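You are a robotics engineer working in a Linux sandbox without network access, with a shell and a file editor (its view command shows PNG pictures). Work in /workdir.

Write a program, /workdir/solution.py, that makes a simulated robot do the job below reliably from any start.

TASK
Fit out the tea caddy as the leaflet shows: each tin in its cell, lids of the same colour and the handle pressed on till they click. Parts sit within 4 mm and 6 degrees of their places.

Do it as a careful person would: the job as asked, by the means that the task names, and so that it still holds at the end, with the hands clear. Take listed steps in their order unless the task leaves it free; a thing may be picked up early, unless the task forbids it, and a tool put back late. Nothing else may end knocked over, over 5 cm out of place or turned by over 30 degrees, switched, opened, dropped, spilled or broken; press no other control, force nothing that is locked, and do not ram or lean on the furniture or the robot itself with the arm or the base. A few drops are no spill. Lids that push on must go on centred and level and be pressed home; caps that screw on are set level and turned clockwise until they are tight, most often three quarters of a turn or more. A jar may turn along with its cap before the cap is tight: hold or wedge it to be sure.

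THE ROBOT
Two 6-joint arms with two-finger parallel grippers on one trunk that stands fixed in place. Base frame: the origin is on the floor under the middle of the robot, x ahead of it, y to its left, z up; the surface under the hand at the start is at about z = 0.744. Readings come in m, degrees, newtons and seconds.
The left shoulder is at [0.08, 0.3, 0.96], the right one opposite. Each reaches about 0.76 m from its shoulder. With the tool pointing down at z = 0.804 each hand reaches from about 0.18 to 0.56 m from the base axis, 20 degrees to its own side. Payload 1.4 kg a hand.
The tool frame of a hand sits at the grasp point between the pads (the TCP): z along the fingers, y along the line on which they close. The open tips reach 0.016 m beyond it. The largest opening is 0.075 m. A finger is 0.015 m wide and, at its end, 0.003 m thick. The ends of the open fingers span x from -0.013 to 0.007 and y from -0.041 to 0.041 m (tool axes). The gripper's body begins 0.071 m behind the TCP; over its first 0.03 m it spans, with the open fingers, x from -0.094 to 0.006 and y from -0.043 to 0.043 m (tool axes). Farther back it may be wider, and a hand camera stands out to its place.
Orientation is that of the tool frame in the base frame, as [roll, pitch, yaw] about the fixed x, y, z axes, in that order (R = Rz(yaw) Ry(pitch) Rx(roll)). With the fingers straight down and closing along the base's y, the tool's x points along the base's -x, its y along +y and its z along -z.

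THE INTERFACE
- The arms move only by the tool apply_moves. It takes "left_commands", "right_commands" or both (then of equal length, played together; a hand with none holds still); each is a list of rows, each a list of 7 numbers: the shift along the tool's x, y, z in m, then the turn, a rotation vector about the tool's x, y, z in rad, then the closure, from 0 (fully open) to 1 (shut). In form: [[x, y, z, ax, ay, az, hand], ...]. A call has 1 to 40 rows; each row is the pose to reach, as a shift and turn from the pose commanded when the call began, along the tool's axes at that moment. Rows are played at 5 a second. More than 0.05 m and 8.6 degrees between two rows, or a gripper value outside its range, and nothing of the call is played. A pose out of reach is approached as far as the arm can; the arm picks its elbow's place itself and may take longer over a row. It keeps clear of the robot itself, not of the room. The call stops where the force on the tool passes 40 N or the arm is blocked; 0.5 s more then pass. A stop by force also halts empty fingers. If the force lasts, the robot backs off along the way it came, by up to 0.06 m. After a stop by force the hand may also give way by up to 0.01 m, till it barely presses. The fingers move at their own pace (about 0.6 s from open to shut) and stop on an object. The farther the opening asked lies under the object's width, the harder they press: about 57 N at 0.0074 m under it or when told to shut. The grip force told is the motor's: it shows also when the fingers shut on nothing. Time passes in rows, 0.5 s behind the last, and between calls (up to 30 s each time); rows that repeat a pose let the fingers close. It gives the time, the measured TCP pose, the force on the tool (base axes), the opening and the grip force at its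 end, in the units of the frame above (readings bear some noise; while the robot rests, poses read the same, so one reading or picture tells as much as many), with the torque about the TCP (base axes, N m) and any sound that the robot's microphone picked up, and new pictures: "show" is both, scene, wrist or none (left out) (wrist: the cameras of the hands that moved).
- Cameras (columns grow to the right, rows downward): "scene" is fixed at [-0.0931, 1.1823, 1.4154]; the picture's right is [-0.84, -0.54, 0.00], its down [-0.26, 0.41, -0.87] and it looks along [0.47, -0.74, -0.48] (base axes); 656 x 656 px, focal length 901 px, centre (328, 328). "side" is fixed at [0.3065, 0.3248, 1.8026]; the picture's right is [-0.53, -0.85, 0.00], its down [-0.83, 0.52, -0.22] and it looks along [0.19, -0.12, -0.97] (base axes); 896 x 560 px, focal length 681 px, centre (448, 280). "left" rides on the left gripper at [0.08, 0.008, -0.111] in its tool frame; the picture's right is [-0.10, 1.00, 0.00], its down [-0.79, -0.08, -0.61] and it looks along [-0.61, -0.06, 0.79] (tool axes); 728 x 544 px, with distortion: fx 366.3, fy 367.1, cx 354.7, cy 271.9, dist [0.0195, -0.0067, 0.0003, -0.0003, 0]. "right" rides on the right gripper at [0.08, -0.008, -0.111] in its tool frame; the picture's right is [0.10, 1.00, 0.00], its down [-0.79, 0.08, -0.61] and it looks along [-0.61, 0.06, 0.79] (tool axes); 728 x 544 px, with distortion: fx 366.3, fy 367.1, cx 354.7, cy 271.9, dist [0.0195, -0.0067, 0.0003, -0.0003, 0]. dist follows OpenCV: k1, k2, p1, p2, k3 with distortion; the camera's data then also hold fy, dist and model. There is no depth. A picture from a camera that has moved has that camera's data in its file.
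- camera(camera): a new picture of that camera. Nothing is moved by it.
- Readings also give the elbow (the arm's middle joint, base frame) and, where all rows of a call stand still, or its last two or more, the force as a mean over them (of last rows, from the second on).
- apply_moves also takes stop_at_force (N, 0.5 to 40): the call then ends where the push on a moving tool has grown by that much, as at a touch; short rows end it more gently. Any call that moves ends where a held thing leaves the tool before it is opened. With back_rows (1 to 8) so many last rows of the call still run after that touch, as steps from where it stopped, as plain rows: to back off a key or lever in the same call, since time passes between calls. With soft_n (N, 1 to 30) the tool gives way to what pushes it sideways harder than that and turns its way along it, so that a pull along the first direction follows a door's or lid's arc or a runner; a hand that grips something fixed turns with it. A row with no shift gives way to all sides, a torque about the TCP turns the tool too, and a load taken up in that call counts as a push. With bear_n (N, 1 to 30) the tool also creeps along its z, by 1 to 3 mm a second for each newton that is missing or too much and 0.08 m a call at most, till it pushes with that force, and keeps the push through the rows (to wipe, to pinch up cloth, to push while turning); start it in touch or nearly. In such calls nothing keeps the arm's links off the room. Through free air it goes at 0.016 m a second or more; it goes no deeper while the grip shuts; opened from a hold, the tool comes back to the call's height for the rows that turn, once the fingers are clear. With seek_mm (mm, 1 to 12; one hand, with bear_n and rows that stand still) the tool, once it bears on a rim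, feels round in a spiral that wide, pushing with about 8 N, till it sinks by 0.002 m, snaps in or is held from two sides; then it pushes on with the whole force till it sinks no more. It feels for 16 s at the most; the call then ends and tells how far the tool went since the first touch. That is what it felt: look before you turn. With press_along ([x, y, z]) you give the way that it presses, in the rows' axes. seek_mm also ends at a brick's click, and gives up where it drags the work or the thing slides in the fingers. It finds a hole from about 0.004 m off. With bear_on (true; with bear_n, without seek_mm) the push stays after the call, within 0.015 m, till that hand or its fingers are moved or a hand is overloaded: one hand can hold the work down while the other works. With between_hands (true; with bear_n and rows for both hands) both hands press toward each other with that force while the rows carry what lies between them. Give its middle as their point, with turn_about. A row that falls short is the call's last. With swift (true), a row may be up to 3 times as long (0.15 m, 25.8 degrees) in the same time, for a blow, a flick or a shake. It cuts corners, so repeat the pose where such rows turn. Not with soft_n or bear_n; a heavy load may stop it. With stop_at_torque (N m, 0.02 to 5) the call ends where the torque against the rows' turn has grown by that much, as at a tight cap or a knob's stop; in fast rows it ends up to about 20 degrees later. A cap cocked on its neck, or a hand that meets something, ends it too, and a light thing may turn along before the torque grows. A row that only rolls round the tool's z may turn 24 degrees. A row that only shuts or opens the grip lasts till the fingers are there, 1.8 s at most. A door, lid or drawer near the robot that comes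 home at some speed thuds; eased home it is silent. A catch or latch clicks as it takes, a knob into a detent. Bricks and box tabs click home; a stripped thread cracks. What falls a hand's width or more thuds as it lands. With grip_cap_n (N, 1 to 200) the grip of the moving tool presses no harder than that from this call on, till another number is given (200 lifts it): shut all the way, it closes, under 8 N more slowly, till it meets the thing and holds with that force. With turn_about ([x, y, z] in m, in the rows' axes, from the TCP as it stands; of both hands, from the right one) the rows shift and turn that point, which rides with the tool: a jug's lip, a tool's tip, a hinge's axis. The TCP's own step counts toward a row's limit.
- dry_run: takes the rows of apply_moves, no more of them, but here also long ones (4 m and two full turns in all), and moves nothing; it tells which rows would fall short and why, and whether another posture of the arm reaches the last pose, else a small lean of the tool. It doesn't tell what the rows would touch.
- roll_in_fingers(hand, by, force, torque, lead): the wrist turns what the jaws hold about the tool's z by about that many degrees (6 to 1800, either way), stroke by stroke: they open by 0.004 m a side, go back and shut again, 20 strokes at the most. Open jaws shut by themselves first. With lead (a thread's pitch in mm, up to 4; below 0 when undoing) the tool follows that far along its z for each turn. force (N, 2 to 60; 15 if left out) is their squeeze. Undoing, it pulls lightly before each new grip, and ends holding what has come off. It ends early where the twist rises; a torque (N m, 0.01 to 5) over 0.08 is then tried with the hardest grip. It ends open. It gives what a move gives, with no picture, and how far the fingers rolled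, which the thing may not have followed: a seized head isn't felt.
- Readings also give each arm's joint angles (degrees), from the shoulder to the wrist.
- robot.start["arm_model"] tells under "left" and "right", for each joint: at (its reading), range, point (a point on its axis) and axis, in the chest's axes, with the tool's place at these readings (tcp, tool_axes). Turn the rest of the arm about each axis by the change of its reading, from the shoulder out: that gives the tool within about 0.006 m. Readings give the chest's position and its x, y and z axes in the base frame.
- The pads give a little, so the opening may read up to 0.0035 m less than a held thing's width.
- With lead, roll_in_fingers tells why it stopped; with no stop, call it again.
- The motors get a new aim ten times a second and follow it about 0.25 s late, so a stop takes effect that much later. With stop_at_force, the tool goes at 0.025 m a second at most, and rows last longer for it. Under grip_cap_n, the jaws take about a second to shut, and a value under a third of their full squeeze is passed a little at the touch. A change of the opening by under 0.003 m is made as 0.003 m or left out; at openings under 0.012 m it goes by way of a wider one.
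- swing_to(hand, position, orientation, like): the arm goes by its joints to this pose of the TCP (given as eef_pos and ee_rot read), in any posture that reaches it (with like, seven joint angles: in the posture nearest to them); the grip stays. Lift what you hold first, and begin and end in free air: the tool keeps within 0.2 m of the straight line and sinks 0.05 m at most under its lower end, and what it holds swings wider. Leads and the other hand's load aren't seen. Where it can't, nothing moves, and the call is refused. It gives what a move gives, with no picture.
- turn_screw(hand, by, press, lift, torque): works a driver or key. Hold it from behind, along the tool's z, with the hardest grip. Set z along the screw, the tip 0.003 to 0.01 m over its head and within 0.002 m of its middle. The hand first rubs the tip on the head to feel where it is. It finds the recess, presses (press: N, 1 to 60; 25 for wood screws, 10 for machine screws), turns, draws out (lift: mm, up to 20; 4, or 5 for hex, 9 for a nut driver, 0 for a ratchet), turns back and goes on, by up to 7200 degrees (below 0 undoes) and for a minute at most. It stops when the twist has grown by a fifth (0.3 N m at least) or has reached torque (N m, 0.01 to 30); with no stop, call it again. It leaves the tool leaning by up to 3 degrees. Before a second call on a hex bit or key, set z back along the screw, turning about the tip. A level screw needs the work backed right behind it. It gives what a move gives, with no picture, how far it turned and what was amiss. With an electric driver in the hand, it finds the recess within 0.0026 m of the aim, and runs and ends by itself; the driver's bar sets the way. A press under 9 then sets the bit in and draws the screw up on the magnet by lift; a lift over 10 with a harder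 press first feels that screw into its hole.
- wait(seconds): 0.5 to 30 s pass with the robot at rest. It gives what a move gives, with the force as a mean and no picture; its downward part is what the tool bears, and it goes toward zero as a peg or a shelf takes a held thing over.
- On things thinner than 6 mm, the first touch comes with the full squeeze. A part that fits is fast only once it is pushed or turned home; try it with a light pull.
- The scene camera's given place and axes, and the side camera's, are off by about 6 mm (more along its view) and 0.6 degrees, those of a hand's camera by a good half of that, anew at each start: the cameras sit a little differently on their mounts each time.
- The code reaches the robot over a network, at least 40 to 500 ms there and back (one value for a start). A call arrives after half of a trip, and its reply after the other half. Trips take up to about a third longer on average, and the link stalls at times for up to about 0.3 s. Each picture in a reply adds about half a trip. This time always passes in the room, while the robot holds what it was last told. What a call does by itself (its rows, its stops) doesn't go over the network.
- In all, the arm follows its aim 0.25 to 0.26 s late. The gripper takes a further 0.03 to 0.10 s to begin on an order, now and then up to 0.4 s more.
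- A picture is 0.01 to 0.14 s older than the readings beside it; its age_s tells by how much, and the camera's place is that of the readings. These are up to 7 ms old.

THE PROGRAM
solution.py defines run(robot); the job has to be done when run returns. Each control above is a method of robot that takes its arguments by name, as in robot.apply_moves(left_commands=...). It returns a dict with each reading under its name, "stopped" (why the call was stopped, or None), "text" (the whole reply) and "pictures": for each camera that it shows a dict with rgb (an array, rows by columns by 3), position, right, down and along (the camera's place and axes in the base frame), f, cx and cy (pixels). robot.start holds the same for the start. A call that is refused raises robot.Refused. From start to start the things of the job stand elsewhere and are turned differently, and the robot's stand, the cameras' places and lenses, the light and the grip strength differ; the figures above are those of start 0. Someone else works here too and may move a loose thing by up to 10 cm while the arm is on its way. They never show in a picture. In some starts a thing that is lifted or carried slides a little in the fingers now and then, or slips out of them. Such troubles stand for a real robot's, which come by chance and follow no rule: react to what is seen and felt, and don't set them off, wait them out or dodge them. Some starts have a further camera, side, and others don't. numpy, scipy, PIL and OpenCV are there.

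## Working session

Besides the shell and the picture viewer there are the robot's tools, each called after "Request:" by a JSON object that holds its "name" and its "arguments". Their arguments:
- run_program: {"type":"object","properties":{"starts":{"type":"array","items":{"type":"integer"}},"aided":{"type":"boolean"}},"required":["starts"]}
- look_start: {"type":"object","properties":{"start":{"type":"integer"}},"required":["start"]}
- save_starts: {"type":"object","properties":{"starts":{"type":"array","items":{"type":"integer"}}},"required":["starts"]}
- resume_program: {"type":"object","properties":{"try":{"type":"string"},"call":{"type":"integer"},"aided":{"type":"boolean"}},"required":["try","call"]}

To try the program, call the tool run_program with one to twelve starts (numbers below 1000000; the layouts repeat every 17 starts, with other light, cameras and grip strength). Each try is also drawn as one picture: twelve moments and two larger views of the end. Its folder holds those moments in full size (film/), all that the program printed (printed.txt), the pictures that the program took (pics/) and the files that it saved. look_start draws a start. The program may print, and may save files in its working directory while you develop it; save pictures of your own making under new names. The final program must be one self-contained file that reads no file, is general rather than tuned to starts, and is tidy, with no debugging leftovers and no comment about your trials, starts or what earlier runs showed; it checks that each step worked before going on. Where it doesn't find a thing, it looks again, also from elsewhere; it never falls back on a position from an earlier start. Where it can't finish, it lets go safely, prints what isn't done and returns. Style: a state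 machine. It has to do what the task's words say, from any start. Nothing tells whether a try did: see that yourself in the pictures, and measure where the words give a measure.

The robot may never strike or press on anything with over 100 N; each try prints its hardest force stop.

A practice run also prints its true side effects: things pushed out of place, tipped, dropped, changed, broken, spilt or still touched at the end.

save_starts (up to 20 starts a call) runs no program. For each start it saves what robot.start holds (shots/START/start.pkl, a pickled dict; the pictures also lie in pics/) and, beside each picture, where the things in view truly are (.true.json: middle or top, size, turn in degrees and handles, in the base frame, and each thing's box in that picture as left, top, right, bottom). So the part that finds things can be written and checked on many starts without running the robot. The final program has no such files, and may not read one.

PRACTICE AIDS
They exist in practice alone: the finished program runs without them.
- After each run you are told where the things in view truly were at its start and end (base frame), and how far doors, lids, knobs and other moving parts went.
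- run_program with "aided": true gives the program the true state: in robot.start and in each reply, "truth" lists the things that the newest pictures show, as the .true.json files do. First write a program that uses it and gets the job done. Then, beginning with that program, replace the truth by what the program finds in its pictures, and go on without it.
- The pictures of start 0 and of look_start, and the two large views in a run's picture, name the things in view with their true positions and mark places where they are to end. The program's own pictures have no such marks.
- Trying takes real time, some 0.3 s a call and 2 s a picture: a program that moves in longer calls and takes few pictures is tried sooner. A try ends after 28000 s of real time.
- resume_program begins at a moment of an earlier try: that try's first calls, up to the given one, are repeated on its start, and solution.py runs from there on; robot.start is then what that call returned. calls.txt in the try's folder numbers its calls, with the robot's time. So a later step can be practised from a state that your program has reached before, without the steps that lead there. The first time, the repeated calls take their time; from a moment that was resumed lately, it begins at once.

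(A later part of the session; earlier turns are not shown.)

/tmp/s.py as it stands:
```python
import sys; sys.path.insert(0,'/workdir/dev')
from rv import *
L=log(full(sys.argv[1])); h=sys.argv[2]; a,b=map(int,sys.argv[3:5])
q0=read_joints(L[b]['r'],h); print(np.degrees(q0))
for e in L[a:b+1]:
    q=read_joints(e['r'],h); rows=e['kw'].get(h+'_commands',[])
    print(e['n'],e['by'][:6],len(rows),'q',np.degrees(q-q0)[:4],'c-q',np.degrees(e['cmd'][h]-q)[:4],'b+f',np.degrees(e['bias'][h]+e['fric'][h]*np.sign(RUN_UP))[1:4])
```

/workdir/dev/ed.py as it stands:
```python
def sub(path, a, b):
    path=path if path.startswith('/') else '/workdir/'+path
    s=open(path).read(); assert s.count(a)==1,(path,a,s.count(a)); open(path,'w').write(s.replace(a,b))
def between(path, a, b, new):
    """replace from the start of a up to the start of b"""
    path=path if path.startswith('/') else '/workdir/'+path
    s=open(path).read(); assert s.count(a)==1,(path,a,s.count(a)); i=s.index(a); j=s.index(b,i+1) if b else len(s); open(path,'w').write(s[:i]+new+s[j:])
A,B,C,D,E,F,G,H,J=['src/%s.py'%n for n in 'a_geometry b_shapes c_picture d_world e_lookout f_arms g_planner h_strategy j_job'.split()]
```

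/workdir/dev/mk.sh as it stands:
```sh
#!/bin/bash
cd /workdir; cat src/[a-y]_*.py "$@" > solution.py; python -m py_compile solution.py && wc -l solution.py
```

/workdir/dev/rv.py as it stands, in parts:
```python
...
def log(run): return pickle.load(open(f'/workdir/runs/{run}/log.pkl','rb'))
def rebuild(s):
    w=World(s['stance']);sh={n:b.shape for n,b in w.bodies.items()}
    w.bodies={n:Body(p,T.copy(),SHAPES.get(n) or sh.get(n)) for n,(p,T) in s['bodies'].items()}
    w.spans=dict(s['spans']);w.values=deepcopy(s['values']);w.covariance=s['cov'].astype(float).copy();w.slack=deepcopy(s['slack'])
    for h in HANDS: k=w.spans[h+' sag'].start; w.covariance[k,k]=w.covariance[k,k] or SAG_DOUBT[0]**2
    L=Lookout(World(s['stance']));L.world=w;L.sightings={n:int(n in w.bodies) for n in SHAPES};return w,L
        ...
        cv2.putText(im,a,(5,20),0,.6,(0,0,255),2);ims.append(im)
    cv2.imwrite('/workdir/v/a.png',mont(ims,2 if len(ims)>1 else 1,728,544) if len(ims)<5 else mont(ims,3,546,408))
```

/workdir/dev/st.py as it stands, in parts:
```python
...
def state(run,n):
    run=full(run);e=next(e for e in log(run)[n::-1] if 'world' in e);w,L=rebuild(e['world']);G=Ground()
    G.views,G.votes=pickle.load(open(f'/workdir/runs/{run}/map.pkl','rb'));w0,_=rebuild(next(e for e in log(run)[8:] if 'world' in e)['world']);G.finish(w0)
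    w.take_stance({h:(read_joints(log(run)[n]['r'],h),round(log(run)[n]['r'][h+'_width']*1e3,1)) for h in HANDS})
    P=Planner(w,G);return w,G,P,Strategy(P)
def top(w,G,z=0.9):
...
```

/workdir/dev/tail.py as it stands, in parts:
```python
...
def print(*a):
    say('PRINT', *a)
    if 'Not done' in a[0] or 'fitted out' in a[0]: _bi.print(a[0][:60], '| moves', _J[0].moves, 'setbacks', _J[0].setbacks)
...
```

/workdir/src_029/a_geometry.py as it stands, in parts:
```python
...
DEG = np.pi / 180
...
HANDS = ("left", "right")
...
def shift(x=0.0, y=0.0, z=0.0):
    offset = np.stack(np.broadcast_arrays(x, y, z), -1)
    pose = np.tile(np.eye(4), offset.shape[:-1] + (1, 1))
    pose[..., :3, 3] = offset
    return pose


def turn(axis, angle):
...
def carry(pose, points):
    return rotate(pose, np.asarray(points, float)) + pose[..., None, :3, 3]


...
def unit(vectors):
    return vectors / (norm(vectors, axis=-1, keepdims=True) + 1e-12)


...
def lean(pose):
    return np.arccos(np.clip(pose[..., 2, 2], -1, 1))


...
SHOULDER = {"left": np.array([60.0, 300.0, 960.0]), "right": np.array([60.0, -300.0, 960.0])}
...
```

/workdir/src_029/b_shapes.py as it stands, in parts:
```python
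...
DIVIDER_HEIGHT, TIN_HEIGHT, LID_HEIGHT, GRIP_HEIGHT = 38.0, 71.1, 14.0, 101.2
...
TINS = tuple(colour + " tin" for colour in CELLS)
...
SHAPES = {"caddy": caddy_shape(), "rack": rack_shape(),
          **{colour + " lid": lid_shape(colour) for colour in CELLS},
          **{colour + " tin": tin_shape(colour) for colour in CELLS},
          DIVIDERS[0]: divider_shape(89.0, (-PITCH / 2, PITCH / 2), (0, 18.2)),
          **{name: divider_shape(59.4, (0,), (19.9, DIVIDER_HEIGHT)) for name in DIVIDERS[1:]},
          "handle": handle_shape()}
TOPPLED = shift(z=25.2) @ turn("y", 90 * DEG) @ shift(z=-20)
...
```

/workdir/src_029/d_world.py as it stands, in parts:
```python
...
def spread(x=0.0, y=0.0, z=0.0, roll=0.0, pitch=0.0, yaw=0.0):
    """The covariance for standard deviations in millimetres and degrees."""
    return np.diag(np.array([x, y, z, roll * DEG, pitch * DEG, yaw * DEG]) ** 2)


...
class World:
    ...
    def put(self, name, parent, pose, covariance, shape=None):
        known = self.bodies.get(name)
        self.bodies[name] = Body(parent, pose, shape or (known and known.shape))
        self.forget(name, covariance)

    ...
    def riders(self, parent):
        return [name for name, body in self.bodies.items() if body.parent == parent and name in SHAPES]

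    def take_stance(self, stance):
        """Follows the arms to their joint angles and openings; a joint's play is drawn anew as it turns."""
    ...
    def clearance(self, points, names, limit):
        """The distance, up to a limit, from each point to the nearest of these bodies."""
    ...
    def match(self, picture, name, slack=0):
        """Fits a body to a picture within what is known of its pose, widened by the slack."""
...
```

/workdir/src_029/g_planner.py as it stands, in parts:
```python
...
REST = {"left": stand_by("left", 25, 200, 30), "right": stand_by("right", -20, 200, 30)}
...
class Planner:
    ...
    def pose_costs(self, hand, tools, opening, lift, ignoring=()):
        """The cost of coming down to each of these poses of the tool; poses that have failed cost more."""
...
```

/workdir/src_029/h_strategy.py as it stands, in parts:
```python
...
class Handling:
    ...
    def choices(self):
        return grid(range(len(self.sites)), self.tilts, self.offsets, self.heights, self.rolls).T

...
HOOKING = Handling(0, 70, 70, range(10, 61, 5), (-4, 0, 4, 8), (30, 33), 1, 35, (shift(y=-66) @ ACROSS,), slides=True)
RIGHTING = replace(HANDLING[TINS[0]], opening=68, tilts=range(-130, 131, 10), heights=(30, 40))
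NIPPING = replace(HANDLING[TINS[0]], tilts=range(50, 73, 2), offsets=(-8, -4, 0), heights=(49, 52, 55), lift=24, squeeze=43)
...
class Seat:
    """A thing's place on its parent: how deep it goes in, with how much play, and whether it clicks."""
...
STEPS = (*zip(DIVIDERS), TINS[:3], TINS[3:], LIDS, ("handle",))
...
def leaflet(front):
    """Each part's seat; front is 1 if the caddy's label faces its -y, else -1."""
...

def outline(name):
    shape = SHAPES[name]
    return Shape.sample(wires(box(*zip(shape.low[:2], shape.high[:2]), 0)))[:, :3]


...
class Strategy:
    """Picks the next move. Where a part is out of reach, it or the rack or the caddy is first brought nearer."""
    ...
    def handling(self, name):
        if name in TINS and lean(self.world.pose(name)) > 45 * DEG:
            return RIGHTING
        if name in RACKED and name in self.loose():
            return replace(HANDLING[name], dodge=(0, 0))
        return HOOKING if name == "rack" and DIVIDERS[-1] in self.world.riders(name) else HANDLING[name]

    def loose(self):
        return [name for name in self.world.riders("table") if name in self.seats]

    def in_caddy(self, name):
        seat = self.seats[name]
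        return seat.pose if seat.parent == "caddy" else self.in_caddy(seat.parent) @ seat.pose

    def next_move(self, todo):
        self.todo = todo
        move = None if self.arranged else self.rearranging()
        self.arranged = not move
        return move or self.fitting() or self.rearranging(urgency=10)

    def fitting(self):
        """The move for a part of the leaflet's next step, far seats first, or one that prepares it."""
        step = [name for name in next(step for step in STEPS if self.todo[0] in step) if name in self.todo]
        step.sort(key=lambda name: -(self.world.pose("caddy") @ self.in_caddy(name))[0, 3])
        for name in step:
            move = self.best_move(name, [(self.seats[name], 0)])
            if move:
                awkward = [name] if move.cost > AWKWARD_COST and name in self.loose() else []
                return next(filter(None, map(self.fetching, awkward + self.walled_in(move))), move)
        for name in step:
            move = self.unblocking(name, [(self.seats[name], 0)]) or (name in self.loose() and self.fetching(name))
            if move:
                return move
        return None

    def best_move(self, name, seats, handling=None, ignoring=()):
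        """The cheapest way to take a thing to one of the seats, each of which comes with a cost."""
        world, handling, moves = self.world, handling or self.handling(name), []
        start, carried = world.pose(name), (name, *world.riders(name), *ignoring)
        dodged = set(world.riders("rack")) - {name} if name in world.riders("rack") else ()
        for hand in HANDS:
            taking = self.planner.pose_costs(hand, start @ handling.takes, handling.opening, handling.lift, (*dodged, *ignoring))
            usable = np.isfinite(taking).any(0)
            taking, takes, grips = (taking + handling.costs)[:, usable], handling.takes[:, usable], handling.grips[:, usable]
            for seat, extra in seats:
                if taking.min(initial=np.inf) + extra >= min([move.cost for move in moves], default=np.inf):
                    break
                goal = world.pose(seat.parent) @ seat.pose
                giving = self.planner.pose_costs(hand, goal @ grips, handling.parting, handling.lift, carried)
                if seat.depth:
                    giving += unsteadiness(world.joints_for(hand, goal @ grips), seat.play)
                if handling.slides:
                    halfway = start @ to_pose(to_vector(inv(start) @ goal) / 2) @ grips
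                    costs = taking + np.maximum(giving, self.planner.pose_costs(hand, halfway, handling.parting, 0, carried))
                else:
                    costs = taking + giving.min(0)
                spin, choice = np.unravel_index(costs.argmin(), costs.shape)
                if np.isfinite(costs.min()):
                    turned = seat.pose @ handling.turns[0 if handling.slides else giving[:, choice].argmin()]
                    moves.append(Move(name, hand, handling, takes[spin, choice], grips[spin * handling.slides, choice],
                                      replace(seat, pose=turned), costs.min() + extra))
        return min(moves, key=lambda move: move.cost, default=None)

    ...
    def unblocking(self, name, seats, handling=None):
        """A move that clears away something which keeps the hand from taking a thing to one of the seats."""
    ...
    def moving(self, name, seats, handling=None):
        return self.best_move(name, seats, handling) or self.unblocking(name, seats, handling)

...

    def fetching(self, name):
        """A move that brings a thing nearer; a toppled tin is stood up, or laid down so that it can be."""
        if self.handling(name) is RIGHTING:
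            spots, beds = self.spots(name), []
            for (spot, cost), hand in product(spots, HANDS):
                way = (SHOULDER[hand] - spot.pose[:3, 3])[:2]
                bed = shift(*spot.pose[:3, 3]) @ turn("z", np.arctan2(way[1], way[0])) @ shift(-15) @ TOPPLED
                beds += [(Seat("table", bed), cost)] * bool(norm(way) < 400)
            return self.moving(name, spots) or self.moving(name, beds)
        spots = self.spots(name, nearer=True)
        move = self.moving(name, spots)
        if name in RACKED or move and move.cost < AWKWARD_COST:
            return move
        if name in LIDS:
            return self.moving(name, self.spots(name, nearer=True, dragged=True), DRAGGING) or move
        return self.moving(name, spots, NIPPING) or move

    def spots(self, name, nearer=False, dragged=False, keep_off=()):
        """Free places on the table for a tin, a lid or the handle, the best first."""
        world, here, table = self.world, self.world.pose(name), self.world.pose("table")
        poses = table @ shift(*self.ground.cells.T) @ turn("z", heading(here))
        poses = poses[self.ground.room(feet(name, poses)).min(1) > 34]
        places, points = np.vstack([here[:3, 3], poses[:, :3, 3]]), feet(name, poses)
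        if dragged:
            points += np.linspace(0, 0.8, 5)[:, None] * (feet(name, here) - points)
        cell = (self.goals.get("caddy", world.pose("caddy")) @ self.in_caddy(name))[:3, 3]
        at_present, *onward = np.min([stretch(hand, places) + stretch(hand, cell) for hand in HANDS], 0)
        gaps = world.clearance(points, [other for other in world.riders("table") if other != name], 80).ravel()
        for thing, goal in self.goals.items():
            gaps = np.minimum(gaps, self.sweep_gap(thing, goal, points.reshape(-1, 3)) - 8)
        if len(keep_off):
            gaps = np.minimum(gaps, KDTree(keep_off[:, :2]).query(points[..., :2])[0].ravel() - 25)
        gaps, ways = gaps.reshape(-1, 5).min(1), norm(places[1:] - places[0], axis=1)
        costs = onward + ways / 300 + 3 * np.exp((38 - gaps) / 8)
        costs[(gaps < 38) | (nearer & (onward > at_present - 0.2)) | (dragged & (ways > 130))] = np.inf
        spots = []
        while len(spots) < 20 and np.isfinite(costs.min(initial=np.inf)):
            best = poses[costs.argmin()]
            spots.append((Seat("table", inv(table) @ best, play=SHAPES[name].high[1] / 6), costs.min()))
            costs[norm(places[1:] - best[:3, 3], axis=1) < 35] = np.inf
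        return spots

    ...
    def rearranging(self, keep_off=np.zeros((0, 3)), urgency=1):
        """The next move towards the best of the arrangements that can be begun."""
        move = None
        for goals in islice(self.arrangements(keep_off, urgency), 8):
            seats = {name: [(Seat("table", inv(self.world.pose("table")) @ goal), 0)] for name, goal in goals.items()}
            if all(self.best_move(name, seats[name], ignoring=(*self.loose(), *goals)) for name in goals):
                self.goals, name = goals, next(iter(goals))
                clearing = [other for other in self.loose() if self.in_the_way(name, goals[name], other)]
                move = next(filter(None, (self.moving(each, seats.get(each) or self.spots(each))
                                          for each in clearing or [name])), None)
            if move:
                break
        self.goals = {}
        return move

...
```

```bash
cd /workdir && for d in runs/0{13,14,15,16,17,18,19,20,21,22,23,24,25,28,29}_*; do grep -h "PRINT.*\(left the tool\|slipped\)" $d/log.txt 2>/dev/null | while read l; do n=$(echo "$l" | sed -E 's/^\[([0-9]+).*/\1/'); m=$(awk -v b=$n '{k=substr($1,2)+0; if (k<=b && $0 ~ /== MOVE/) x=$0} END{print x}' $d/log.txt | sed -E 's/.*MOVE //; s/ +/ /g' | cut -c1-90); echo "$(basename $d) $n $(echo $l | sed -E 's/.*PRINT ([A-Z]+).*/\1/') $m"; done; done; cat dev/plan.py | head -60
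```

```text
017_start0 2487 LIFT purple tin left -> caddy cost 0.3 tilt 2 from [311. 107.] to [500. 124.]
017_start29 1389 LIFT blue tin left -> caddy cost 1.7 tilt 32 from [593. 176.] to [390. 169.]
017_start33 1504 LIFT yellow tin left -> caddy cost 0.5 tilt 10 from [455. 271.] to [482. 57.]
017_start7 1211 LIFT blue tin left -> caddy cost 0.7 tilt 20 from [599. 253.] to [512. 107.]
018_start7 713 LIFT red tin left -> caddy cost 1.3 tilt 38 from [659. 360.] to [499. 54.]
019_start14 432 CARRY orange tin left -> caddy cost 2.2 tilt 50 from [737. 362.] to [447. -6.]
019_start29 274 LIFT blue tin left -> caddy cost 1.4 tilt 26 from [594. 176.] to [370. 158.]
019_start30 367 LIFT purple tin left -> caddy cost 1.6 tilt 38 from [672. 187.] to [415. -55.]
019_start33 186 LIFT green tin left -> caddy cost 1.0 tilt 32 from [635. 295.] to [485. -62.]
025_start0 162 LIFT yellow tin left -> caddy cost 1.0 tilt 32 from [641. 269.] to [557. 131.]
025_start3 173 CARRY yellow tin left -> caddy cost 0.3 tilt 2 from [390. 313.] to [478. 68.]
025_start9 386 LIFT yellow tin left -> caddy cost 0.6 tilt 20 from [398. 438.] to [500. 15.]
028_start43 454 LIFT purple lid left -> purple tin cost 2.7 tilt 6 from [339. 93.] to [404. 53.]
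029_start101 222 CARRY purple tin left -> caddy cost 2.9 tilt 56 from [715. 120.] to [545. 66.]
029_start104 20 LIFT orange tin left -> table cost 0.8 tilt 10 from [513. 97.] to [560. 220.]
029_start107 295 LIFT orange tin left -> caddy cost 1.2 tilt 20 from [351. 304.] to [387. 146.]
"""strategy alone, moves applied by teleport"""
import sys; sys.path.insert(0,'/workdir/dev')
from lib import *
import os
def setup(i):
    w=World({h:(REST[h],8) for h in HANDS});L=Lookout(w);G=Ground()
    th=util.things(i);z=np.mean([t['foot_top_z'][0] for t in th if ' tin' in t['name']])*1e3
    w.put('table',None,shift(z=z),spread())
    for t in th:
        n={'tea caddy':'caddy','long divider':'rack'}.get(t['name']) or (t['name'].split()[0]+(' lid' if 'lid' in t['name'] else ' tin'))
        if n in ON_TABLE: L.place(w,n,shift(*np.array(t['centre'][:2])*1e3)@turn('z',t['yaw']*DEG*(n in('caddy','rack'))),spread())
    f='/workdir/maps/%d.pkl'%i
    if os.path.exists(f): G.views,G.votes=pickle.load(open(f,'rb'))
    else:
        G.views+=5;G.votes+=5*(G.cells[:,0]>min(w.pose(n)[0,3] for n in w.riders('table'))-45)
    G.finish(w);return w,G
def sh(n): return ''.join(x[:1] if i==0 else x[0].upper() for i,x in enumerate(n.split()))
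def plan(i):
    w,G=setup(i);S=Strategy(Planner(w,G));todo=[n for s in STEPS for n in s];out=[];t0=time.time()
    if any(n not in w.bodies for n in ON_TABLE): return '%d incomplete truth'%i
    home=w.bodies['rack'].pose
    while len(out)<45:
        m=S.next_move(todo) if todo else S.restoring('rack',home)
        if not m:
            if not todo:
                if norm((w.bodies['rack'].pose-home)[:3,3])>40: out.append('FAIL-restore')
                break
            n=todo.pop(0);out.append('FAIL-'+sh(n));w.put(n,S.seats[n].parent,S.seats[n].pose,spread());continue
        d=norm((m.seat.pose-w.bodies[m.name].pose)[:2,3]);tilt=np.arccos(-m.grip[2,2])/DEG
        if m.seat.parent=='table': out.append('[%s %s%.0f d%.0f]'%(m.name if ' ' not in m.name else sh(m.name)+'~'*m.handling.slides+'^'*(m.handling is NIPPING),m.hand[0],tilt,d))
        else: out.append('%s:%s%.0f(%.0f)'%(sh(m.name),m.hand[0],tilt,m.cost) if m.cost>5 else '.');todo.remove(m.name)
        w.put(m.name,m.seat.parent,m.seat.pose if not SHAPES[m.name].rings else shift(*m.seat.pose[:3,3]),spread())
    return '%d %.0fs '%(i,time.time()-t0)+' '.join(out).replace(' .','.')
if __name__=='__main__':
    from multiprocessing import Pool
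    with Pool(2) as p:
        for r in p.imap(plan,[int(a) for a in sys.argv[1:]]): print(r,flush=True)
```

```bash
cd /workdir && export OMP_NUM_THREADS=1 && cat > dev/topple.py <<'E'
"""toppled tins at random places along logged carries: does the strategy find a way?"""
import sys,time,re,glob; sys.path.insert(0,'/workdir/dev')
from st import *
def sh(n): return ''.join(x[:1] if i==0 else x[0].upper() for i,x in enumerate(n.split())) if ' ' in n else n
def cases():
    out=[]
    for d in sorted(glob.glob('/workdir/runs/02[89]_*')):
        for l in open(d+'/log.txt'):
            m=re.match(r'\[(\d+) .*== MOVE (\w+ tin) (\w+) -> caddy',l)
            if m: out.append((d.split('/')[-1].replace('_start','_').lstrip('0'),int(m[1]),m[2]))
    rng=np.random.default_rng(1); return [out[k]+(i,) for i,k in enumerate(rng.permutation(len(out)))]
def trial(c,show=False):
    run,n,name,seed=c;rng=np.random.default_rng(seed);t0=time.time()
    k=next(k for k in range(n+1,n+9) if 'world' in log(run)[k])
    w,G,P,S=state(run,k)
    if w.bodies[name].parent!='table': return None
    w.take_stance({h:(REST[h],8) for h in HANDS})
    we,_=rebuild(next(e for e in log(run)[::-1] if 'world' in e)['world'])
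    t=next(t for t in TINS[::2] if we.bodies[t].parent=='caddy')
    if norm((we.bodies[t].pose-S.seats[t].pose)[:3,3])>20: S.seats=leaflet(-1)
    a,b=w.pose(name)[:2,3],(w.pose('caddy')@S.in_caddy(name))[:2,3]
    others=[o for o in w.riders('table') if o!=name]
    for _ in range(500):
        p=a+rng.uniform(0,0.7)*(b-a)+rng.normal(size=2)*30
        pose=shift(*p)@turn('z',rng.uniform(0,6.28))@TOPPLED
        pts=carry(w.pose('table')@pose,[(0,0,z) for z in (10,35,60)]);pts[:,2]-=20
        if w.clearance(pts,others,40).min()>25: break
    w.put(name,'table',pose,spread())
    if show: cv2.imwrite('/workdir/v/a.png',top(w,G))
    todo=[x for s in STEPS for x in s if w.bodies[x].parent in('table','rack')];out=[]
    while name in todo and len(out)<10:
        m=S.next_move(todo)
        if not m: break
        out.append('%s%s:%s(%.0f)'%(sh(m.name),'' if m.seat.parent!='table' else '~' if lean(m.seat.pose)>1 else '_',m.hand[0],m.cost))
        if m.seat.parent!='table': todo.remove(m.name)
        w.put(m.name,m.seat.parent,m.seat.pose,spread())
    h=min(HANDS,key=lambda h:norm(p-SHOULDER[h][:2]));v=p-SHOULDER[h][:2]
    return '%s %d %s@%d %s d%.0f a%.0f %.0fs: %s'%('FAIL' if name in todo else 'ok',seed,run,n,sh(name),norm(v),np.arccos(unit(v)@pose[:2,2])/DEG,time.time()-t0,' '.join(out))
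if __name__=='__main__':
    from multiprocessing import Pool
    C=cases()
    if sys.argv[1]=='one': print(trial(C[int(sys.argv[2])],True));sys.exit()
    C=C[:int(sys.argv[1])] if len(sys.argv)==2 else [C[int(a)] for a in sys.argv[1:]]
    with Pool(2) as p:
        for r in p.imap(trial,C):
            if r: print(r,flush=True)
E
timeout 570 python dev/topple.py 50
```

```text
multiprocessing.pool.RemoteTraceback: 
"""
Traceback (most recent call last):
  File "/workdir/dev/topple.py", line 14, in trial
    k=next(k for k in range(n+1,n+9) if 'world' in log(run)[k])
  File "/workdir/dev/topple.py", line 14, in <genexpr>
    k=next(k for k in range(n+1,n+9) if 'world' in log(run)[k])
                                                   ~~~^^^^^
  File "/workdir/dev/rv.py", line 6, in log
    def log(run): return pickle.load(open(f'/workdir/runs/{run}/log.pkl','rb'))
                                     ~~~~^^^^^^^^^^^^^^^^^^^^^^^^^^^^^^^^^^^^^
FileNotFoundError: [Errno 2] No such file or directory: '/workdir/runs/28_42/log.pkl'
"""

The above exception was the direct cause of the following exception:

Traceback (most recent call last):
  File "/workdir/dev/topple.py", line 45, in <module>
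    for r in p.imap(trial,C):
             ~~~~~~^^^^^^^^^
FileNotFoundError: [Errno 2] No such file or directory: '/workdir/runs/28_42/log.pkl'
```

```bash
cd /workdir && export OMP_NUM_THREADS=1 && sed -i 's/log(run)\[/log(full(run))[/g' dev/topple.py && timeout 570 python dev/topple.py 50
```

```text
FAIL 0 28_42@404 pT d490 a16 6s: 
ok 1 28_22@247 gT d315 a34 2s: gT:l(7)
FAIL 2 29_109@196 gT d364 a30 4s: rT:l(1) yT:r(1)
ok 3 29_107@210 rT d566 a72 3s: gT:l(0) rT~:l(7) rT:l(8)
ok 4 28_22@299 oT d242 a118 3s: bT:l(1) oT_:l(2) oT:l(1)
FAIL 5 28_42@285 rT d346 a4 5s: yT:l(2)
ok 6 28_13@242 gT d353 a149 2s: bT_:l(1) gT:l(4)
ok 7 28_27@141 gT d382 a176 2s: gT:l(5)
ok 8 29_101@252 bT d615 a66 6s: bT~:l(11) bT_:l(6) bT:r(2)
ok 9 29_102@286 oT d352 a90 5s: bT:l(2) oT~:r(16) oT_:l(6) oT:l(2)
FAIL 10 29_109@278 bT d493 a48 4s: oT:l(0) pT:l(0)
FAIL 11 28_43@298 pT d617 a13 4s: oT:l(0) bT:l(1)
FAIL 12 29_100@259 pT d565 a84 2s: 
ok 13 29_107@298 oT d231 a110 2s: oT:l(5)
FAIL 14 29_101@225 oT d694 a158 4s: bT:l(4)
ok 15 29_107@258 pT d392 a117 1s: pT:l(4)
ok 16 29_110@260 bT d460 a127 2s: bT:l(5)
ok 17 28_6@291 bT d463 a150 1s: bT:l(5)
FAIL 18 28_6@315 oT d514 a39 3s: pT:l(1)
FAIL 19 28_70@273 yT d534 a48 3s: rT:l(2) gT:l(0)
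ok 20 28_13@183 yT d472 a169 1s: yT:l(5)
ok 21 29_101@161 yT d382 a108 2s: rT:l(1) yT:l(5)
FAIL 22 28_10@337 pT d340 a22 3s: 
FAIL 23 29_103@341 pT d601 a16 1s: 
FAIL 24 28_6@261 yT d396 a21 3s: 
ok 25 29_111@307 pT d626 a141 1s: pT:l(4)
ok 26 28_70@329 gT d464 a88 3s: bT_:l(2) oT_:l(4) gT:l(5)
ok 27 28_43@323 oT d261 a93 1s: oT:l(9)
FAIL 28 29_100@173 yT d693 a2 2s: 
ok 29 28_16@284 yT d402 a102 2s: rT:l(1) yT:l(5)
ok 30 28_36@205 yT d320 a135 2s: yT:l(4)
ok 31 29_109@306 oT d385 a83 1s: pT:l(0) oT:l(7)
ok 32 29_105@263 oT d600 a109 1s: oT:l(5)
ok 33 28_13@217 rT d464 a83 2s: gT:l(0) oT_:l(1) rT:l(6)
ok 34 28_69@223 oT d622 a179 3s: oT_:l(4) oT:l(1)
FAIL 35 28_69@164 gT d691 a55 6s: 
ok 36 28_36@295 pT d512 a119 3s: pT_:l(6) pT:l(1)
ok 37 29_106@207 rT d408 a115 2s: rT:l(5)
FAIL 38 28_22@220 rT d519 a25 4s: gT:l(0)
FAIL 39 28_27@214 bT d618 a68 5s: oT:l(1) pT:l(0)
FAIL 40 28_70@357 pT d545 a45 3s: oT:l(1) bT:l(1)
FAIL 41 28_16@398 bT d600 a40 3s: 
ok 42 28_43@218 yT d304 a52 3s: rT:l(1) gT:l(1) bT_:l(1) yT:l(6)
ok 43 29_108@202 gT d369 a41 4s: gT~:r(4) gT:r(4)
FAIL 44 28_27@218 bT d626 a6 4s: oT:l(1) pT:l(0)
FAIL 45 28_16@370 oT d647 a31 5s: bT:l(4)
ok 46 28_36@321 oT d340 a120 4s: bT:l(0) rL_:l(4) oT:l(5)
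ok 47 29_107@321 bT d461 a81 2s: bT_:l(7) bT:l(1)
ok 48 29_104@446 oT d496 a131 2s: bT:l(0) oT_:l(2) oT:l(1)
FAIL 49 29_110@206 rT d419 a6 4s: yT:r(3)
```

```bash
cd /workdir && for x in 019_start14:432 019_start29:274 019_start30:367 019_start33:186 025_start0:162 025_start3:173 025_start9:386 028_start43:454 029_start104:20 029_start107:295; do r=${x%:*}; n=${x#*:}; echo "-- $r"; dev/lg.sh $r $n $((n+45)) 130 | grep -E "MOVE|PRINT" | head -4 | tail -3; done; grep -n "LOWEST\|HIGHEST" src/a_geometry.py | head
```

```text
-- 019_start14
432 PRINT CARRY: stopped in row 5 (left hand): the held thing left the tool; the commanded pose is now the measured one
458 PRINT SEARCH: the orange tin is nowhere to be seen
-- 019_start29
274 PRINT LIFT: stopped in row 9 (left hand): the held thing left the tool; the commanded pose is now the measured one
277 == MOVE blue tin left -> caddy cost 1.4 tilt 26 from [590 176] to [370 158]
303 == MOVE yellow lid left -> yellow tin cost 2.6 tilt 6 from [286 131] to [446 52]
-- 019_start30
367 PRINT LIFT: stopped in row 10 (left hand): the held thing left the tool; the commanded pose is now the measured one
370 == MOVE purple tin left -> caddy cost 2.0 tilt 44 from [682 198] to [413 -57]
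398 == MOVE green lid left -> green tin cost 3.1 tilt 24 from [353 -39] to [480 58]
-- 019_start33
189 == MOVE green tin left -> caddy cost 6.2 tilt 40 from [623 283] to [484 -62]
219 == MOVE purple tin left -> caddy cost 3.0 tilt 56 from [720 120] to [538 54]
222 == MOVE purple tin left -> caddy cost 2.9 tilt 56 from [713 117] to [537 54]
-- 025_start0
162 PRINT LIFT: stopped in row 10 (left hand): the held thing left the tool; the commanded pose is now the measured one
165 == MOVE red tin left -> caddy cost .4 tilt 2 from [450 383] to [551 190]
193 == MOVE green tin left -> caddy cost .3 tilt 2 from [337 388] to [545 250]
-- 025_start3
173 PRINT CARRY: stopped in row 6 (left hand): the held thing left the tool; the commanded pose is now the measured one
176 == MOVE yellow tin left -> caddy cost 17.0 tilt 60 from [409 314] to [478 68]
205 == MOVE red tin left -> caddy cost 1.1 tilt 32 from [647 187] to [421 86]
-- 025_start9
386 PRINT LIFT: stopped in row 10 (left hand): the held thing left the tool; the commanded pose is now the measured one
-- 028_start43
454 PRINT LIFT: stopped in row 7 (left hand): the held thing left the tool; the commanded pose is now the measured one
457 == MOVE purple lid left -> purple tin cost 2.7 tilt 6 from [339 92] to [405 53]
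478 == MOVE orange lid left -> orange tin cost 2.7 tilt 6 from [332 -128] to [397 113]
-- 029_start104
23 == MOVE yellow tin left -> table cost .8 tilt 2 from [470 182] to [360 350]
40 == MOVE orange tin left -> table cost 1.5 tilt 40 from [514 112] to [510 170]
57 == MOVE caddy right -> table cost 1.2 tilt 40 from [625 -21] to [485 19]
-- 029_start107
295 PRINT LIFT: stopped in row 7 (left hand): the held thing left the tool; the commanded pose is now the measured one
298 == MOVE orange tin left -> caddy cost 1.2 tilt 20 from [356 303] to [386 146]
321 == MOVE blue tin left -> caddy cost 1.8 tilt 32 from [634 437] to [385 205]
106:LOWEST = np.array([-120, -80, -72, -85, -85, -114]) * DEG
107:HIGHEST = np.array([120, 112, 80, 85, 85, 114]) * DEG
142:    elbow = np.arccos(np.clip(cosine, -1, np.cos(LOWEST[2] + FOREARM_BEND)))
161:    return np.minimum(joints - LOWEST, HIGHEST - joints).min(-1)
173:    return np.clip(lifted, np.minimum(LOWEST, joints), np.maximum(HIGHEST, joints))
191:    return joints if joints[2] > LOWEST[2] else inverse(hand, forward(hand, joints))
```

```bash
cd /workdir/dev && export OMP_NUM_THREADS=1 && python - <<'E'
from ed import *
between(H,'    def fetching(self, name):','        spots = self.spots(name, nearer=True)','''    def righting(self, name):
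        """A move that stands a toppled tin up, or else lays it down so that this gets easier."""
        spots = self.spots(name, count=60)
        beds = [(Seat("table", spot.pose @ turn("z", yaw * DEG) @ shift(-15) @ TOPPLED), cost)
                for (spot, cost), yaw in product(spots, range(0, 360, 45))]
        beds = [(bed, cost + unhandiness(bed.pose)) for bed, cost in beds
                if unhandiness(bed.pose) < unhandiness(self.world.pose(name)) - 1]
        return self.moving(name, spots[:20] + sorted(beds, key=lambda bed: bed[1]))

    def fetching(self, name):
        """A move that brings a thing nearer."""
        if self.handling(name) is RIGHTING:
            return self.righting(name)
''')
sub(H,'def spots(self, name, nearer=False, dragged=False, keep_off=()):','def spots(self, name, nearer=False, dragged=False, keep_off=(), count=20):')
sub(H,'while len(spots) < 20 and','while len(spots) < count and')
sub(H,'''def outline(name):''','''def unhandiness(pose):
    """A cost for how a tin lies: it is best stood up when it is near a shoulder and points at it."""
    ways = np.array([(pose[:3, 3] + TIN_HEIGHT / 2 * pose[:3, 2] - SHOULDER[hand])[:2] for hand in HANDS])
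    return (np.abs(norm(ways, axis=1) - 350) / 50 + 3 * (unit(ways) @ pose[:2, 2] + 3)).min()


def outline(name):''')
sub(H,'''        start, carried = world.pose(name), (name, *world.riders(name), *ignoring)
''','''        ignoring = [*ignoring, *(part for part in self.seats if "caddy" in ignoring and part not in self.todo)]
        start, carried = world.pose(name), (name, *world.riders(name), *ignoring)
''')
E
cd ..; grep -n "def unit" -A3 src/a_geometry.py; head -5 dev/lib.py; dev/mk.sh dev/tail.py; timeout 570 python dev/topple.py 50
```

```text
74:def unit(vectors):
75-    return vectors / (norm(vectors, axis=-1, keepdims=True) + 1e-12)
76-
77-
import glob,sys,pickle,time
sys.path.insert(0,'/workdir/dev')
import util
from util import things,mont
for _f in sorted(glob.glob('/workdir/src/[a-y]_*.py')): exec(compile(open(_f).read(),_f,'exec'))
2319 solution.py
FAIL 0 28_42@404 pT d490 a16 6s: pT~:l(15)
ok 1 28_22@247 gT d315 a34 2s: gT:l(7)
ok 2 29_109@196 gT d364 a30 3s: rT:l(1) yT:r(1) gT~:l(13) gT:l(5)
ok 3 29_107@210 rT d566 a72 2s: gT:l(0) rT~:l(13) rT:l(8)
ok 4 28_22@299 oT d242 a118 4s: bT:l(1) oT_:l(2) oT:l(1)
ok 5 28_42@285 rT d346 a4 23s: yT:l(2) rT~:l(16) gL_:l(4) rL_:l(4) oL_:r(5) caddy_:r(1) pL_:l(5) caddy_:r(2) rT_:r(4) rT:l(0)
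ok 6 28_13@242 gT d353 a149 2s: bT_:l(1) gT:l(4)
ok 7 28_27@141 gT d382 a176 2s: gT:l(5)
ok 8 29_101@252 bT d615 a66 22s: rL_:l(4) pL_:l(4) bT~:l(17) caddy_:l(2) bT_:r(2) bT:l(0)
FAIL 9 29_102@286 oT d352 a90 29s: bT:l(2) oT~:r(23) pL_:l(5) pL_:l(6) pL_:l(5) pL_:l(6) pL_:l(5) pL_:l(6) pL_:l(5) pL_:l(6)
ok 10 29_109@278 bT d493 a48 3s: oT:l(0) pT:l(0) bT~:l(14) bT:l(5)
ok 11 28_43@298 pT d617 a13 3s: oT:l(0) bT:l(1) pT~:l(21) pT:l(7)
FAIL 12 29_100@259 pT d565 a84 2s: 
ok 13 29_107@298 oT d231 a110 2s: oT:l(5)
FAIL 14 29_101@225 oT d694 a158 36s: bT:l(4) rL_:l(4) pL_:l(4) caddy_:l(2) pT_:r(3) pT:l(0) pL_:l(4) rL_:l(4) gL_:r(4) gL_:l(5)
ok 15 29_107@258 pT d392 a117 2s: pT:l(4)
ok 16 29_110@260 bT d460 a127 2s: bT:l(5)
ok 17 28_6@291 bT d463 a150 2s: bT:l(5)
ok 18 28_6@315 oT d514 a39 3s: pT:l(1) oT~:l(15) oT_:l(1) oT:l(2)
ok 19 28_70@273 yT d534 a48 3s: rT:l(2) gT:l(0) oT_:r(4) yT~:l(17) yT:l(8)
ok 20 28_13@183 yT d472 a169 2s: yT:l(5)
ok 21 29_101@161 yT d382 a108 2s: rT:l(1) yT:l(5)
ok 22 28_10@337 pT d340 a22 2s: pT~:l(12) pT:l(4)
FAIL 23 29_103@341 pT d601 a16 1s: 
ok 24 28_6@261 yT d396 a21 2s: yT~:l(13) yT:l(5)
ok 25 29_111@307 pT d626 a141 1s: pT:l(4)
ok 26 28_70@329 gT d464 a88 3s: bT_:l(2) oT_:l(4) gT:l(5)
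ok 27 28_43@323 oT d261 a93 2s: oT:l(9)
FAIL 28 29_100@173 yT d693 a2 2s: 
ok 29 28_16@284 yT d402 a102 2s: rT:l(1) yT:l(5)
ok 30 28_36@205 yT d320 a135 2s: yT:l(4)
ok 31 29_109@306 oT d385 a83 2s: pT:l(0) oT:l(7)
ok 32 29_105@263 oT d600 a109 1s: oT:l(5)
ok 33 28_13@217 rT d464 a83 3s: gT:l(0) oT_:l(1) rT:l(6)
ok 34 28_69@223 oT d622 a179 4s: oT_:l(4) oT:l(1)
FAIL 35 28_69@164 gT d691 a55 6s: 
ok 36 28_36@295 pT d512 a119 3s: pT_:l(6) pT:l(1)
ok 37 29_106@207 rT d408 a115 2s: rT:l(5)
ok 38 28_22@220 rT d519 a25 2s: gT:l(0) rT~:l(16) rT:l(8)
ok 39 28_27@214 bT d618 a68 7s: oT:l(1) pT:l(0) caddy_:l(2) bT~:l(15) bT_:l(2) bT:l(1)
ok 40 28_70@357 pT d545 a45 2s: oT:l(1) bT:l(1) pT~:l(18) pT:r(6)
FAIL 41 28_16@398 bT d600 a40 18s: pL_:l(4) rL_:l(4) pL_:l(4)
ok 42 28_43@218 yT d304 a52 3s: rT:l(1) gT:l(1) bT_:l(1) yT:l(6)
ok 43 29_108@202 gT d369 a41 14s: gL_:l(5) rL_:l(4) caddy_:r(0) gT:r(4)
ok 44 28_27@218 bT d626 a6 18s: oT:l(1) pT:l(0) caddy_:l(2) bT~:l(21) gL_:l(4) caddy_:l(2) rL_:l(4) caddy_:l(2) bT_:r(2) bT:l(1)
FAIL 45 28_16@370 oT d647 a31 20s: bT:l(4) pL_:l(4) rL_:l(4) rL_:l(4) pL_:l(4)
ok 46 28_36@321 oT d340 a120 4s: bT:l(0) rL_:l(4) oT:l(5)
ok 47 29_107@321 bT d461 a81 2s: bT_:l(7) bT:l(1)
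ok 48 29_104@446 oT d496 a131 12s: bT:l(0) gL_:r(5) yL_:r(6) bL_:r(5) oL_:r(6) bL_:l(9) oT_:l(2) oT:l(1)
ok 49 29_110@206 rT d419 a6 3s: yT:r(3) rT~:l(13) rT:l(8)
```

```bash
cd /workdir/dev && export OMP_NUM_THREADS=1 && python - <<'E'
from ed import *
sub(H,'''        ignoring = [*ignoring, *(part for part in self.seats if "caddy" in ignoring and part not in self.todo)]
        start, carried = world.pose(name), (name, *world.riders(name), *ignoring)
''','''        start, fitted = world.pose(name), {"caddy", *self.seats} - set(self.todo) - set(self.loose())
        ignoring = {*ignoring, *fitted} if "caddy" in (name, *ignoring) else set(ignoring)
''')
sub(H,'''                goal = world.pose(seat.parent) @ seat.pose
                giving''','''                goal = world.pose(seat.parent) @ seat.pose
                carried = {name, *world.riders(name), *(ignoring - fitted if seat.depth else ignoring)}
                giving''')
sub(H,'''            move = self.unblocking(name, [(self.seats[name], 0)]) or (name in self.loose() and self.fetching(name))
''','''            move = (self.handling(name) is not RIGHTING and self.unblocking(name, [(self.seats[name], 0)])
                    or name in self.loose() and self.fetching(name))
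''')
sub(H,'tilts=range(-130, 131, 10)','tilts=range(-150, 151, 10)')
E
cd ..; grep -n "pose_costs(hand, start" src/h_strategy.py
```

```text
187:            taking = self.planner.pose_costs(hand, start @ handling.takes, handling.opening, handling.lift, (*dodged, *ignoring))
```

```bash
cd /workdir/dev && export OMP_NUM_THREADS=1 && python - <<'E'
from ed import *
sub(H,'if "caddy" in (name, *ignoring) else','if "caddy" in ignoring else')
sub(H,'ignoring=(*self.loose(), *goals)) for','ignoring={*self.loose(), *goals} - {name}) for')
E
cd ..; dev/mk.sh dev/tail.py; timeout 570 python dev/topple.py 0 5 6 8 9 12 14 19 23 26 28 33 35 39 41 43 44 45 46 48
```

```text
2321 solution.py
FAIL 0 28_42@404 pT d490 a16 6s: pT~:l(15)
ok 5 28_42@285 rT d346 a4 4s: yT:l(2) rT~:l(16) rT_:r(4) rT:l(1)
ok 6 28_13@242 gT d353 a149 2s: gT_:l(3) gT:l(0)
ok 8 29_101@252 bT d615 a66 16s: rL_:l(4) pL_:l(4) bT~:l(17) caddy_:l(2) bT_:r(2) bT:l(0)
ok 9 29_102@286 oT d352 a90 3s: bT:l(2) oT~:r(23) oT_:l(2) oT:l(2)
FAIL 12 29_100@259 pT d565 a84 2s: 
ok 14 29_101@225 oT d694 a158 15s: bT:l(4) rL_:l(4) pL_:l(4) caddy_:l(2) pT_:r(3) pT:l(0) oT_:r(3) oT:l(1)
ok 19 28_70@273 yT d534 a48 3s: rT:l(2) gT:l(0) oT_:r(4) yT~:l(17) yT:l(8)
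FAIL 23 29_103@341 pT d601 a16 1s: 
ok 26 28_70@329 gT d464 a88 2s: gT~:l(11) gT:l(4)
FAIL 28 29_100@173 yT d693 a2 2s: 
ok 33 28_13@217 rT d464 a83 3s: gT:l(0) rT~:l(11) rT_:l(1) rT:l(0)
FAIL 35 28_69@164 gT d691 a55 6s: 
ok 39 28_27@214 bT d618 a68 7s: oT:l(1) pT:l(0) caddy_:l(2) bT~:l(15) bT_:l(2) bT:l(1)
FAIL 41 28_16@398 bT d600 a40 5s: 
ok 43 29_108@202 gT d369 a41 3s: gT~:r(11) gT:l(4)
ok 44 28_27@218 bT d626 a6 7s: oT:l(1) pT:l(0) caddy_:l(2) bT~:l(21) bT_:r(1) bT:l(1)
FAIL 45 28_16@370 oT d647 a31 5s: bT:l(4)
ok 46 28_36@321 oT d340 a120 3s: bT:l(0) oT_:l(1) oT:l(1)
ok 48 29_104@446 oT d496 a131 2s: bT:l(0) oT_:l(2) oT:l(1)
```

```bash
cd /workdir && export OMP_NUM_THREADS=1 && cat > /tmp/t.py <<'E'
import sys; sys.path.insert(0,'/workdir/dev')
from topple import *
C=cases();ims=[]
orr=Strategy.righting
def rr(self,name):
    w=self.world
    for hand in HANDS:
        for ig in ((),list(SHAPES)):
            c=self.planner.pose_costs(hand,w.pose(name)@RIGHTING.takes,RIGHTING.opening,RIGHTING.lift,ig)
            print('  ',hand,len(ig),sorted(set(RIGHTING.choices[1,np.isfinite(c).any(0)].astype(int).tolist())),end='')
    print(' spots',len(self.spots(name,count=60)))
    return orr(self,name)
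Strategy.righting=rr
for k in (0,12,23,28,41,45):
    print(trial(C[k],True));ims.append(cv2.resize(cv2.imread('/workdir/v/a.png'),None,fx=.5,fy=.5,interpolation=cv2.INTER_AREA))
cv2.imwrite('/workdir/v/a.png',np.vstack([np.hstack(ims[:3]),np.hstack(ims[3:])]))
E
python /tmp/t.py
```

```text
   left 0 [100, 110, 120, 130, 140]   left 18 [100, 110, 120, 130, 140]   right 0 []   right 18 [] spots 60
   left 0 [-120, -110, -100, -90, -80, 100, 110, 120, 130, 140]   left 18 [-130, -120, -110, -100, -90, -80, 100, 110, 120, 130, 140]   right 0 [-120, -110, -100, -90, -80, -70]   right 18 [-120, -110, -100, -90, -80, -70] spots 60
FAIL 0 28_42@404 pT d490 a16 6s: pT~:l(15)
FAIL 12 29_100@259 pT d565 a84 2s: 
FAIL 23 29_103@341 pT d601 a16 1s: 
   left 0 []   left 18 []   right 0 []   right 18 [] spots 60
FAIL 28 29_100@173 yT d693 a2 2s: 
   left 0 []   left 18 [120, 130, 140]   right 0 []   right 18 [] spots 60
FAIL 41 28_16@398 bT d600 a40 5s: 
   left 0 []   left 18 [130, 140]   right 0 []   right 18 [] spots 60
FAIL 45 28_16@370 oT d647 a31 5s: bT:l(4)
```

View /workdir/v/a.png

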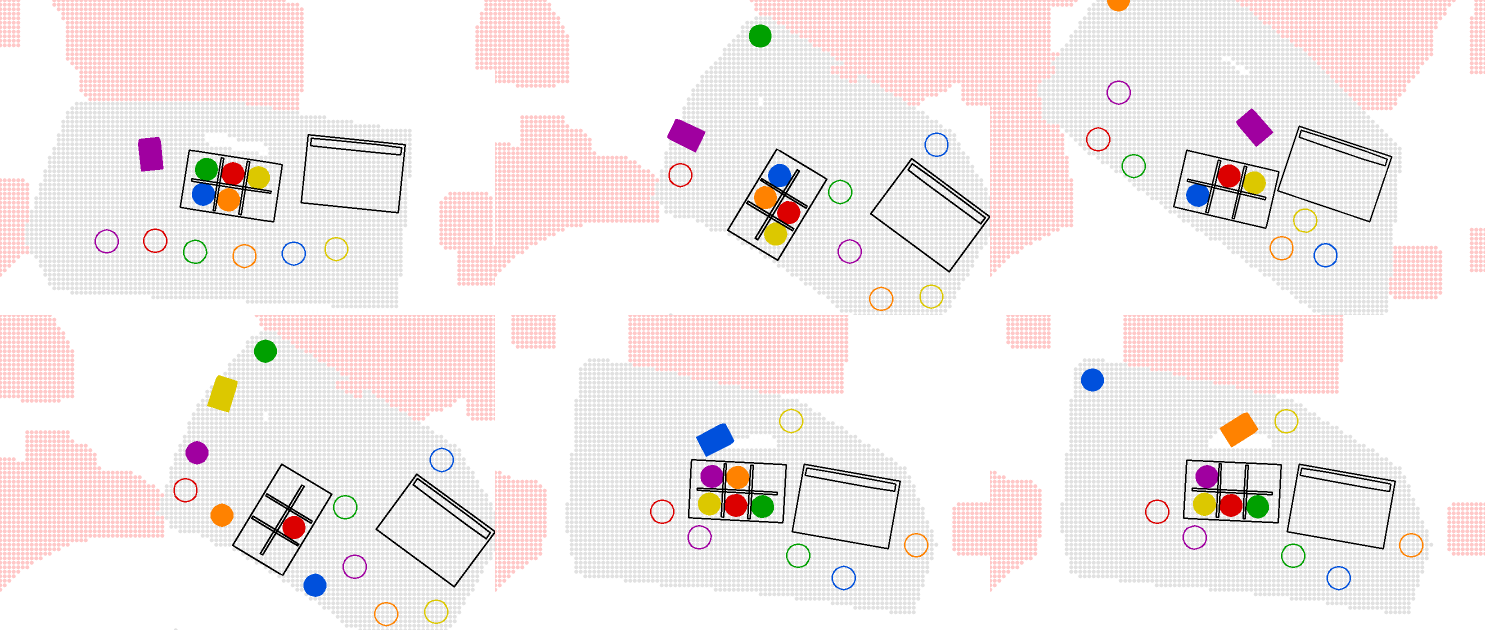

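```bash
cd /workdir && export OMP_NUM_THREADS=1 && cat > /tmp/t.py <<'E'
import sys; sys.path.insert(0,'/workdir/dev')
from topple import *
np.set_printoptions(precision=1,suppress=True)
C=cases();ims=[]
ob=Strategy.best_move
def bm(self,name,seats,handling=None,ignoring=()):
    m=ob(self,name,seats,handling,ignoring); print('best_move',name,len(seats),[sh(x) for x in ignoring],m and (m.hand,round(m.cost,1),m.seat.pose[:2,3],m.seat.pose[:2,2]),round(unhandiness(self.world.pose(name)),1)); return m
Strategy.best_move=bm
oa=Strategy.arrangements
def ar(self,*a):
    print('arrangements',len(a[0]))
    for g in oa(self,*a):
        print('  goal',{k:v[:2,3] for k,v in g.items()}); yield g
Strategy.arrangements=ar
for k in (0,41):
    print(trial(C[k],True))
E
python /tmp/t.py
```

```text
arrangements 0
best_move purple tin 1 [] None 15.0
best_move purple tin 430 [] ('left', np.float64(14.5), array([282.1, -22.8]), array([-0.6, -0.8])) 15.0
best_move purple tin 1 [] None 6.6
best_move purple tin 20 [] None 6.6
best_move purple tin 20 ['gL', 'rL', 'yL', 'bL', 'oL', 'pL', 'rack', 'handle', 'caddy'] None 6.6
arrangements 0
FAIL 0 28_42@404 pT d490 a16 6s: pT~:l(15)
arrangements 0
best_move blue tin 1 [] None 15.1
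best_move blue tin 404 [] None 15.1
best_move blue tin 404 ['gL', 'rL', 'bL', 'pL', 'yL', 'oL', 'rack', 'handle', 'caddy'] ('left', np.float64(17.7), array([320.5, -16.6]), array([-0.3, -1. ])) 15.1
best_move blue tin 404 ['gL', 'rL', 'bL', 'pL', 'yL', 'oL', 'rack', 'handle'] None 15.1
arrangements 298
  goal {'caddy': array([448.1,  11.5])}
best_move caddy 1 ['bT', 'oL', 'rL', 'gL', 'bL', 'yL', 'pL'] None 12.7
  goal {'caddy': array([428.1,  51.5])}
best_move caddy 1 ['bT', 'oL', 'rL', 'gL', 'bL', 'yL', 'pL'] None 12.7
  goal {'caddy': array([388.1,  71.5])}
best_move caddy 1 ['bT', 'oL', 'rL', 'gL', 'bL', 'yL', 'pL'] None 12.7
  goal {'caddy': array([468.1,  51.5])}
best_move caddy 1 ['bT', 'oL', 'rL', 'gL', 'bL', 'yL', 'pL'] None 12.7
  goal {'caddy': array([368.1, 111.5])}
best_move caddy 1 ['bT', 'oL', 'rL', 'gL', 'bL', 'yL', 'pL'] None 12.7
  goal {'caddy': array([428.1,  91.5])}
best_move caddy 1 ['bT', 'oL', 'rL', 'gL', 'bL', 'yL', 'pL'] None 12.7
  goal {'caddy': array([468.1,  91.5])}
best_move caddy 1 ['bT', 'oL', 'rL', 'gL', 'bL', 'yL', 'pL'] None 12.7
  goal {'caddy': array([408.1, 131.5])}
best_move caddy 1 ['bT', 'oL', 'rL', 'gL', 'bL', 'yL', 'pL'] None 12.7
arrangements 0
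  goal {'caddy': array([408.1,  31.5])}
best_move caddy 1 ['bT', 'oL', 'rL', 'gL', 'bL', 'yL', 'pL'] None 12.7
  goal {'caddy': array([368.1,  31.5])}
best_move caddy 1 ['bT', 'oL', 'rL', 'gL', 'bL', 'yL', 'pL'] None 12.7
  goal {'caddy': array([448.1,  31.5])}
best_move caddy 1 ['bT', 'oL', 'rL', 'gL', 'bL', 'yL', 'pL'] None 12.7
  goal {'caddy': array([488.1,  11.5])}
best_move caddy 1 ['bT', 'oL', 'rL', 'gL', 'bL', 'yL', 'pL'] None 12.7
FAIL 41 28_16@398 bT d600 a40 5s: 
```

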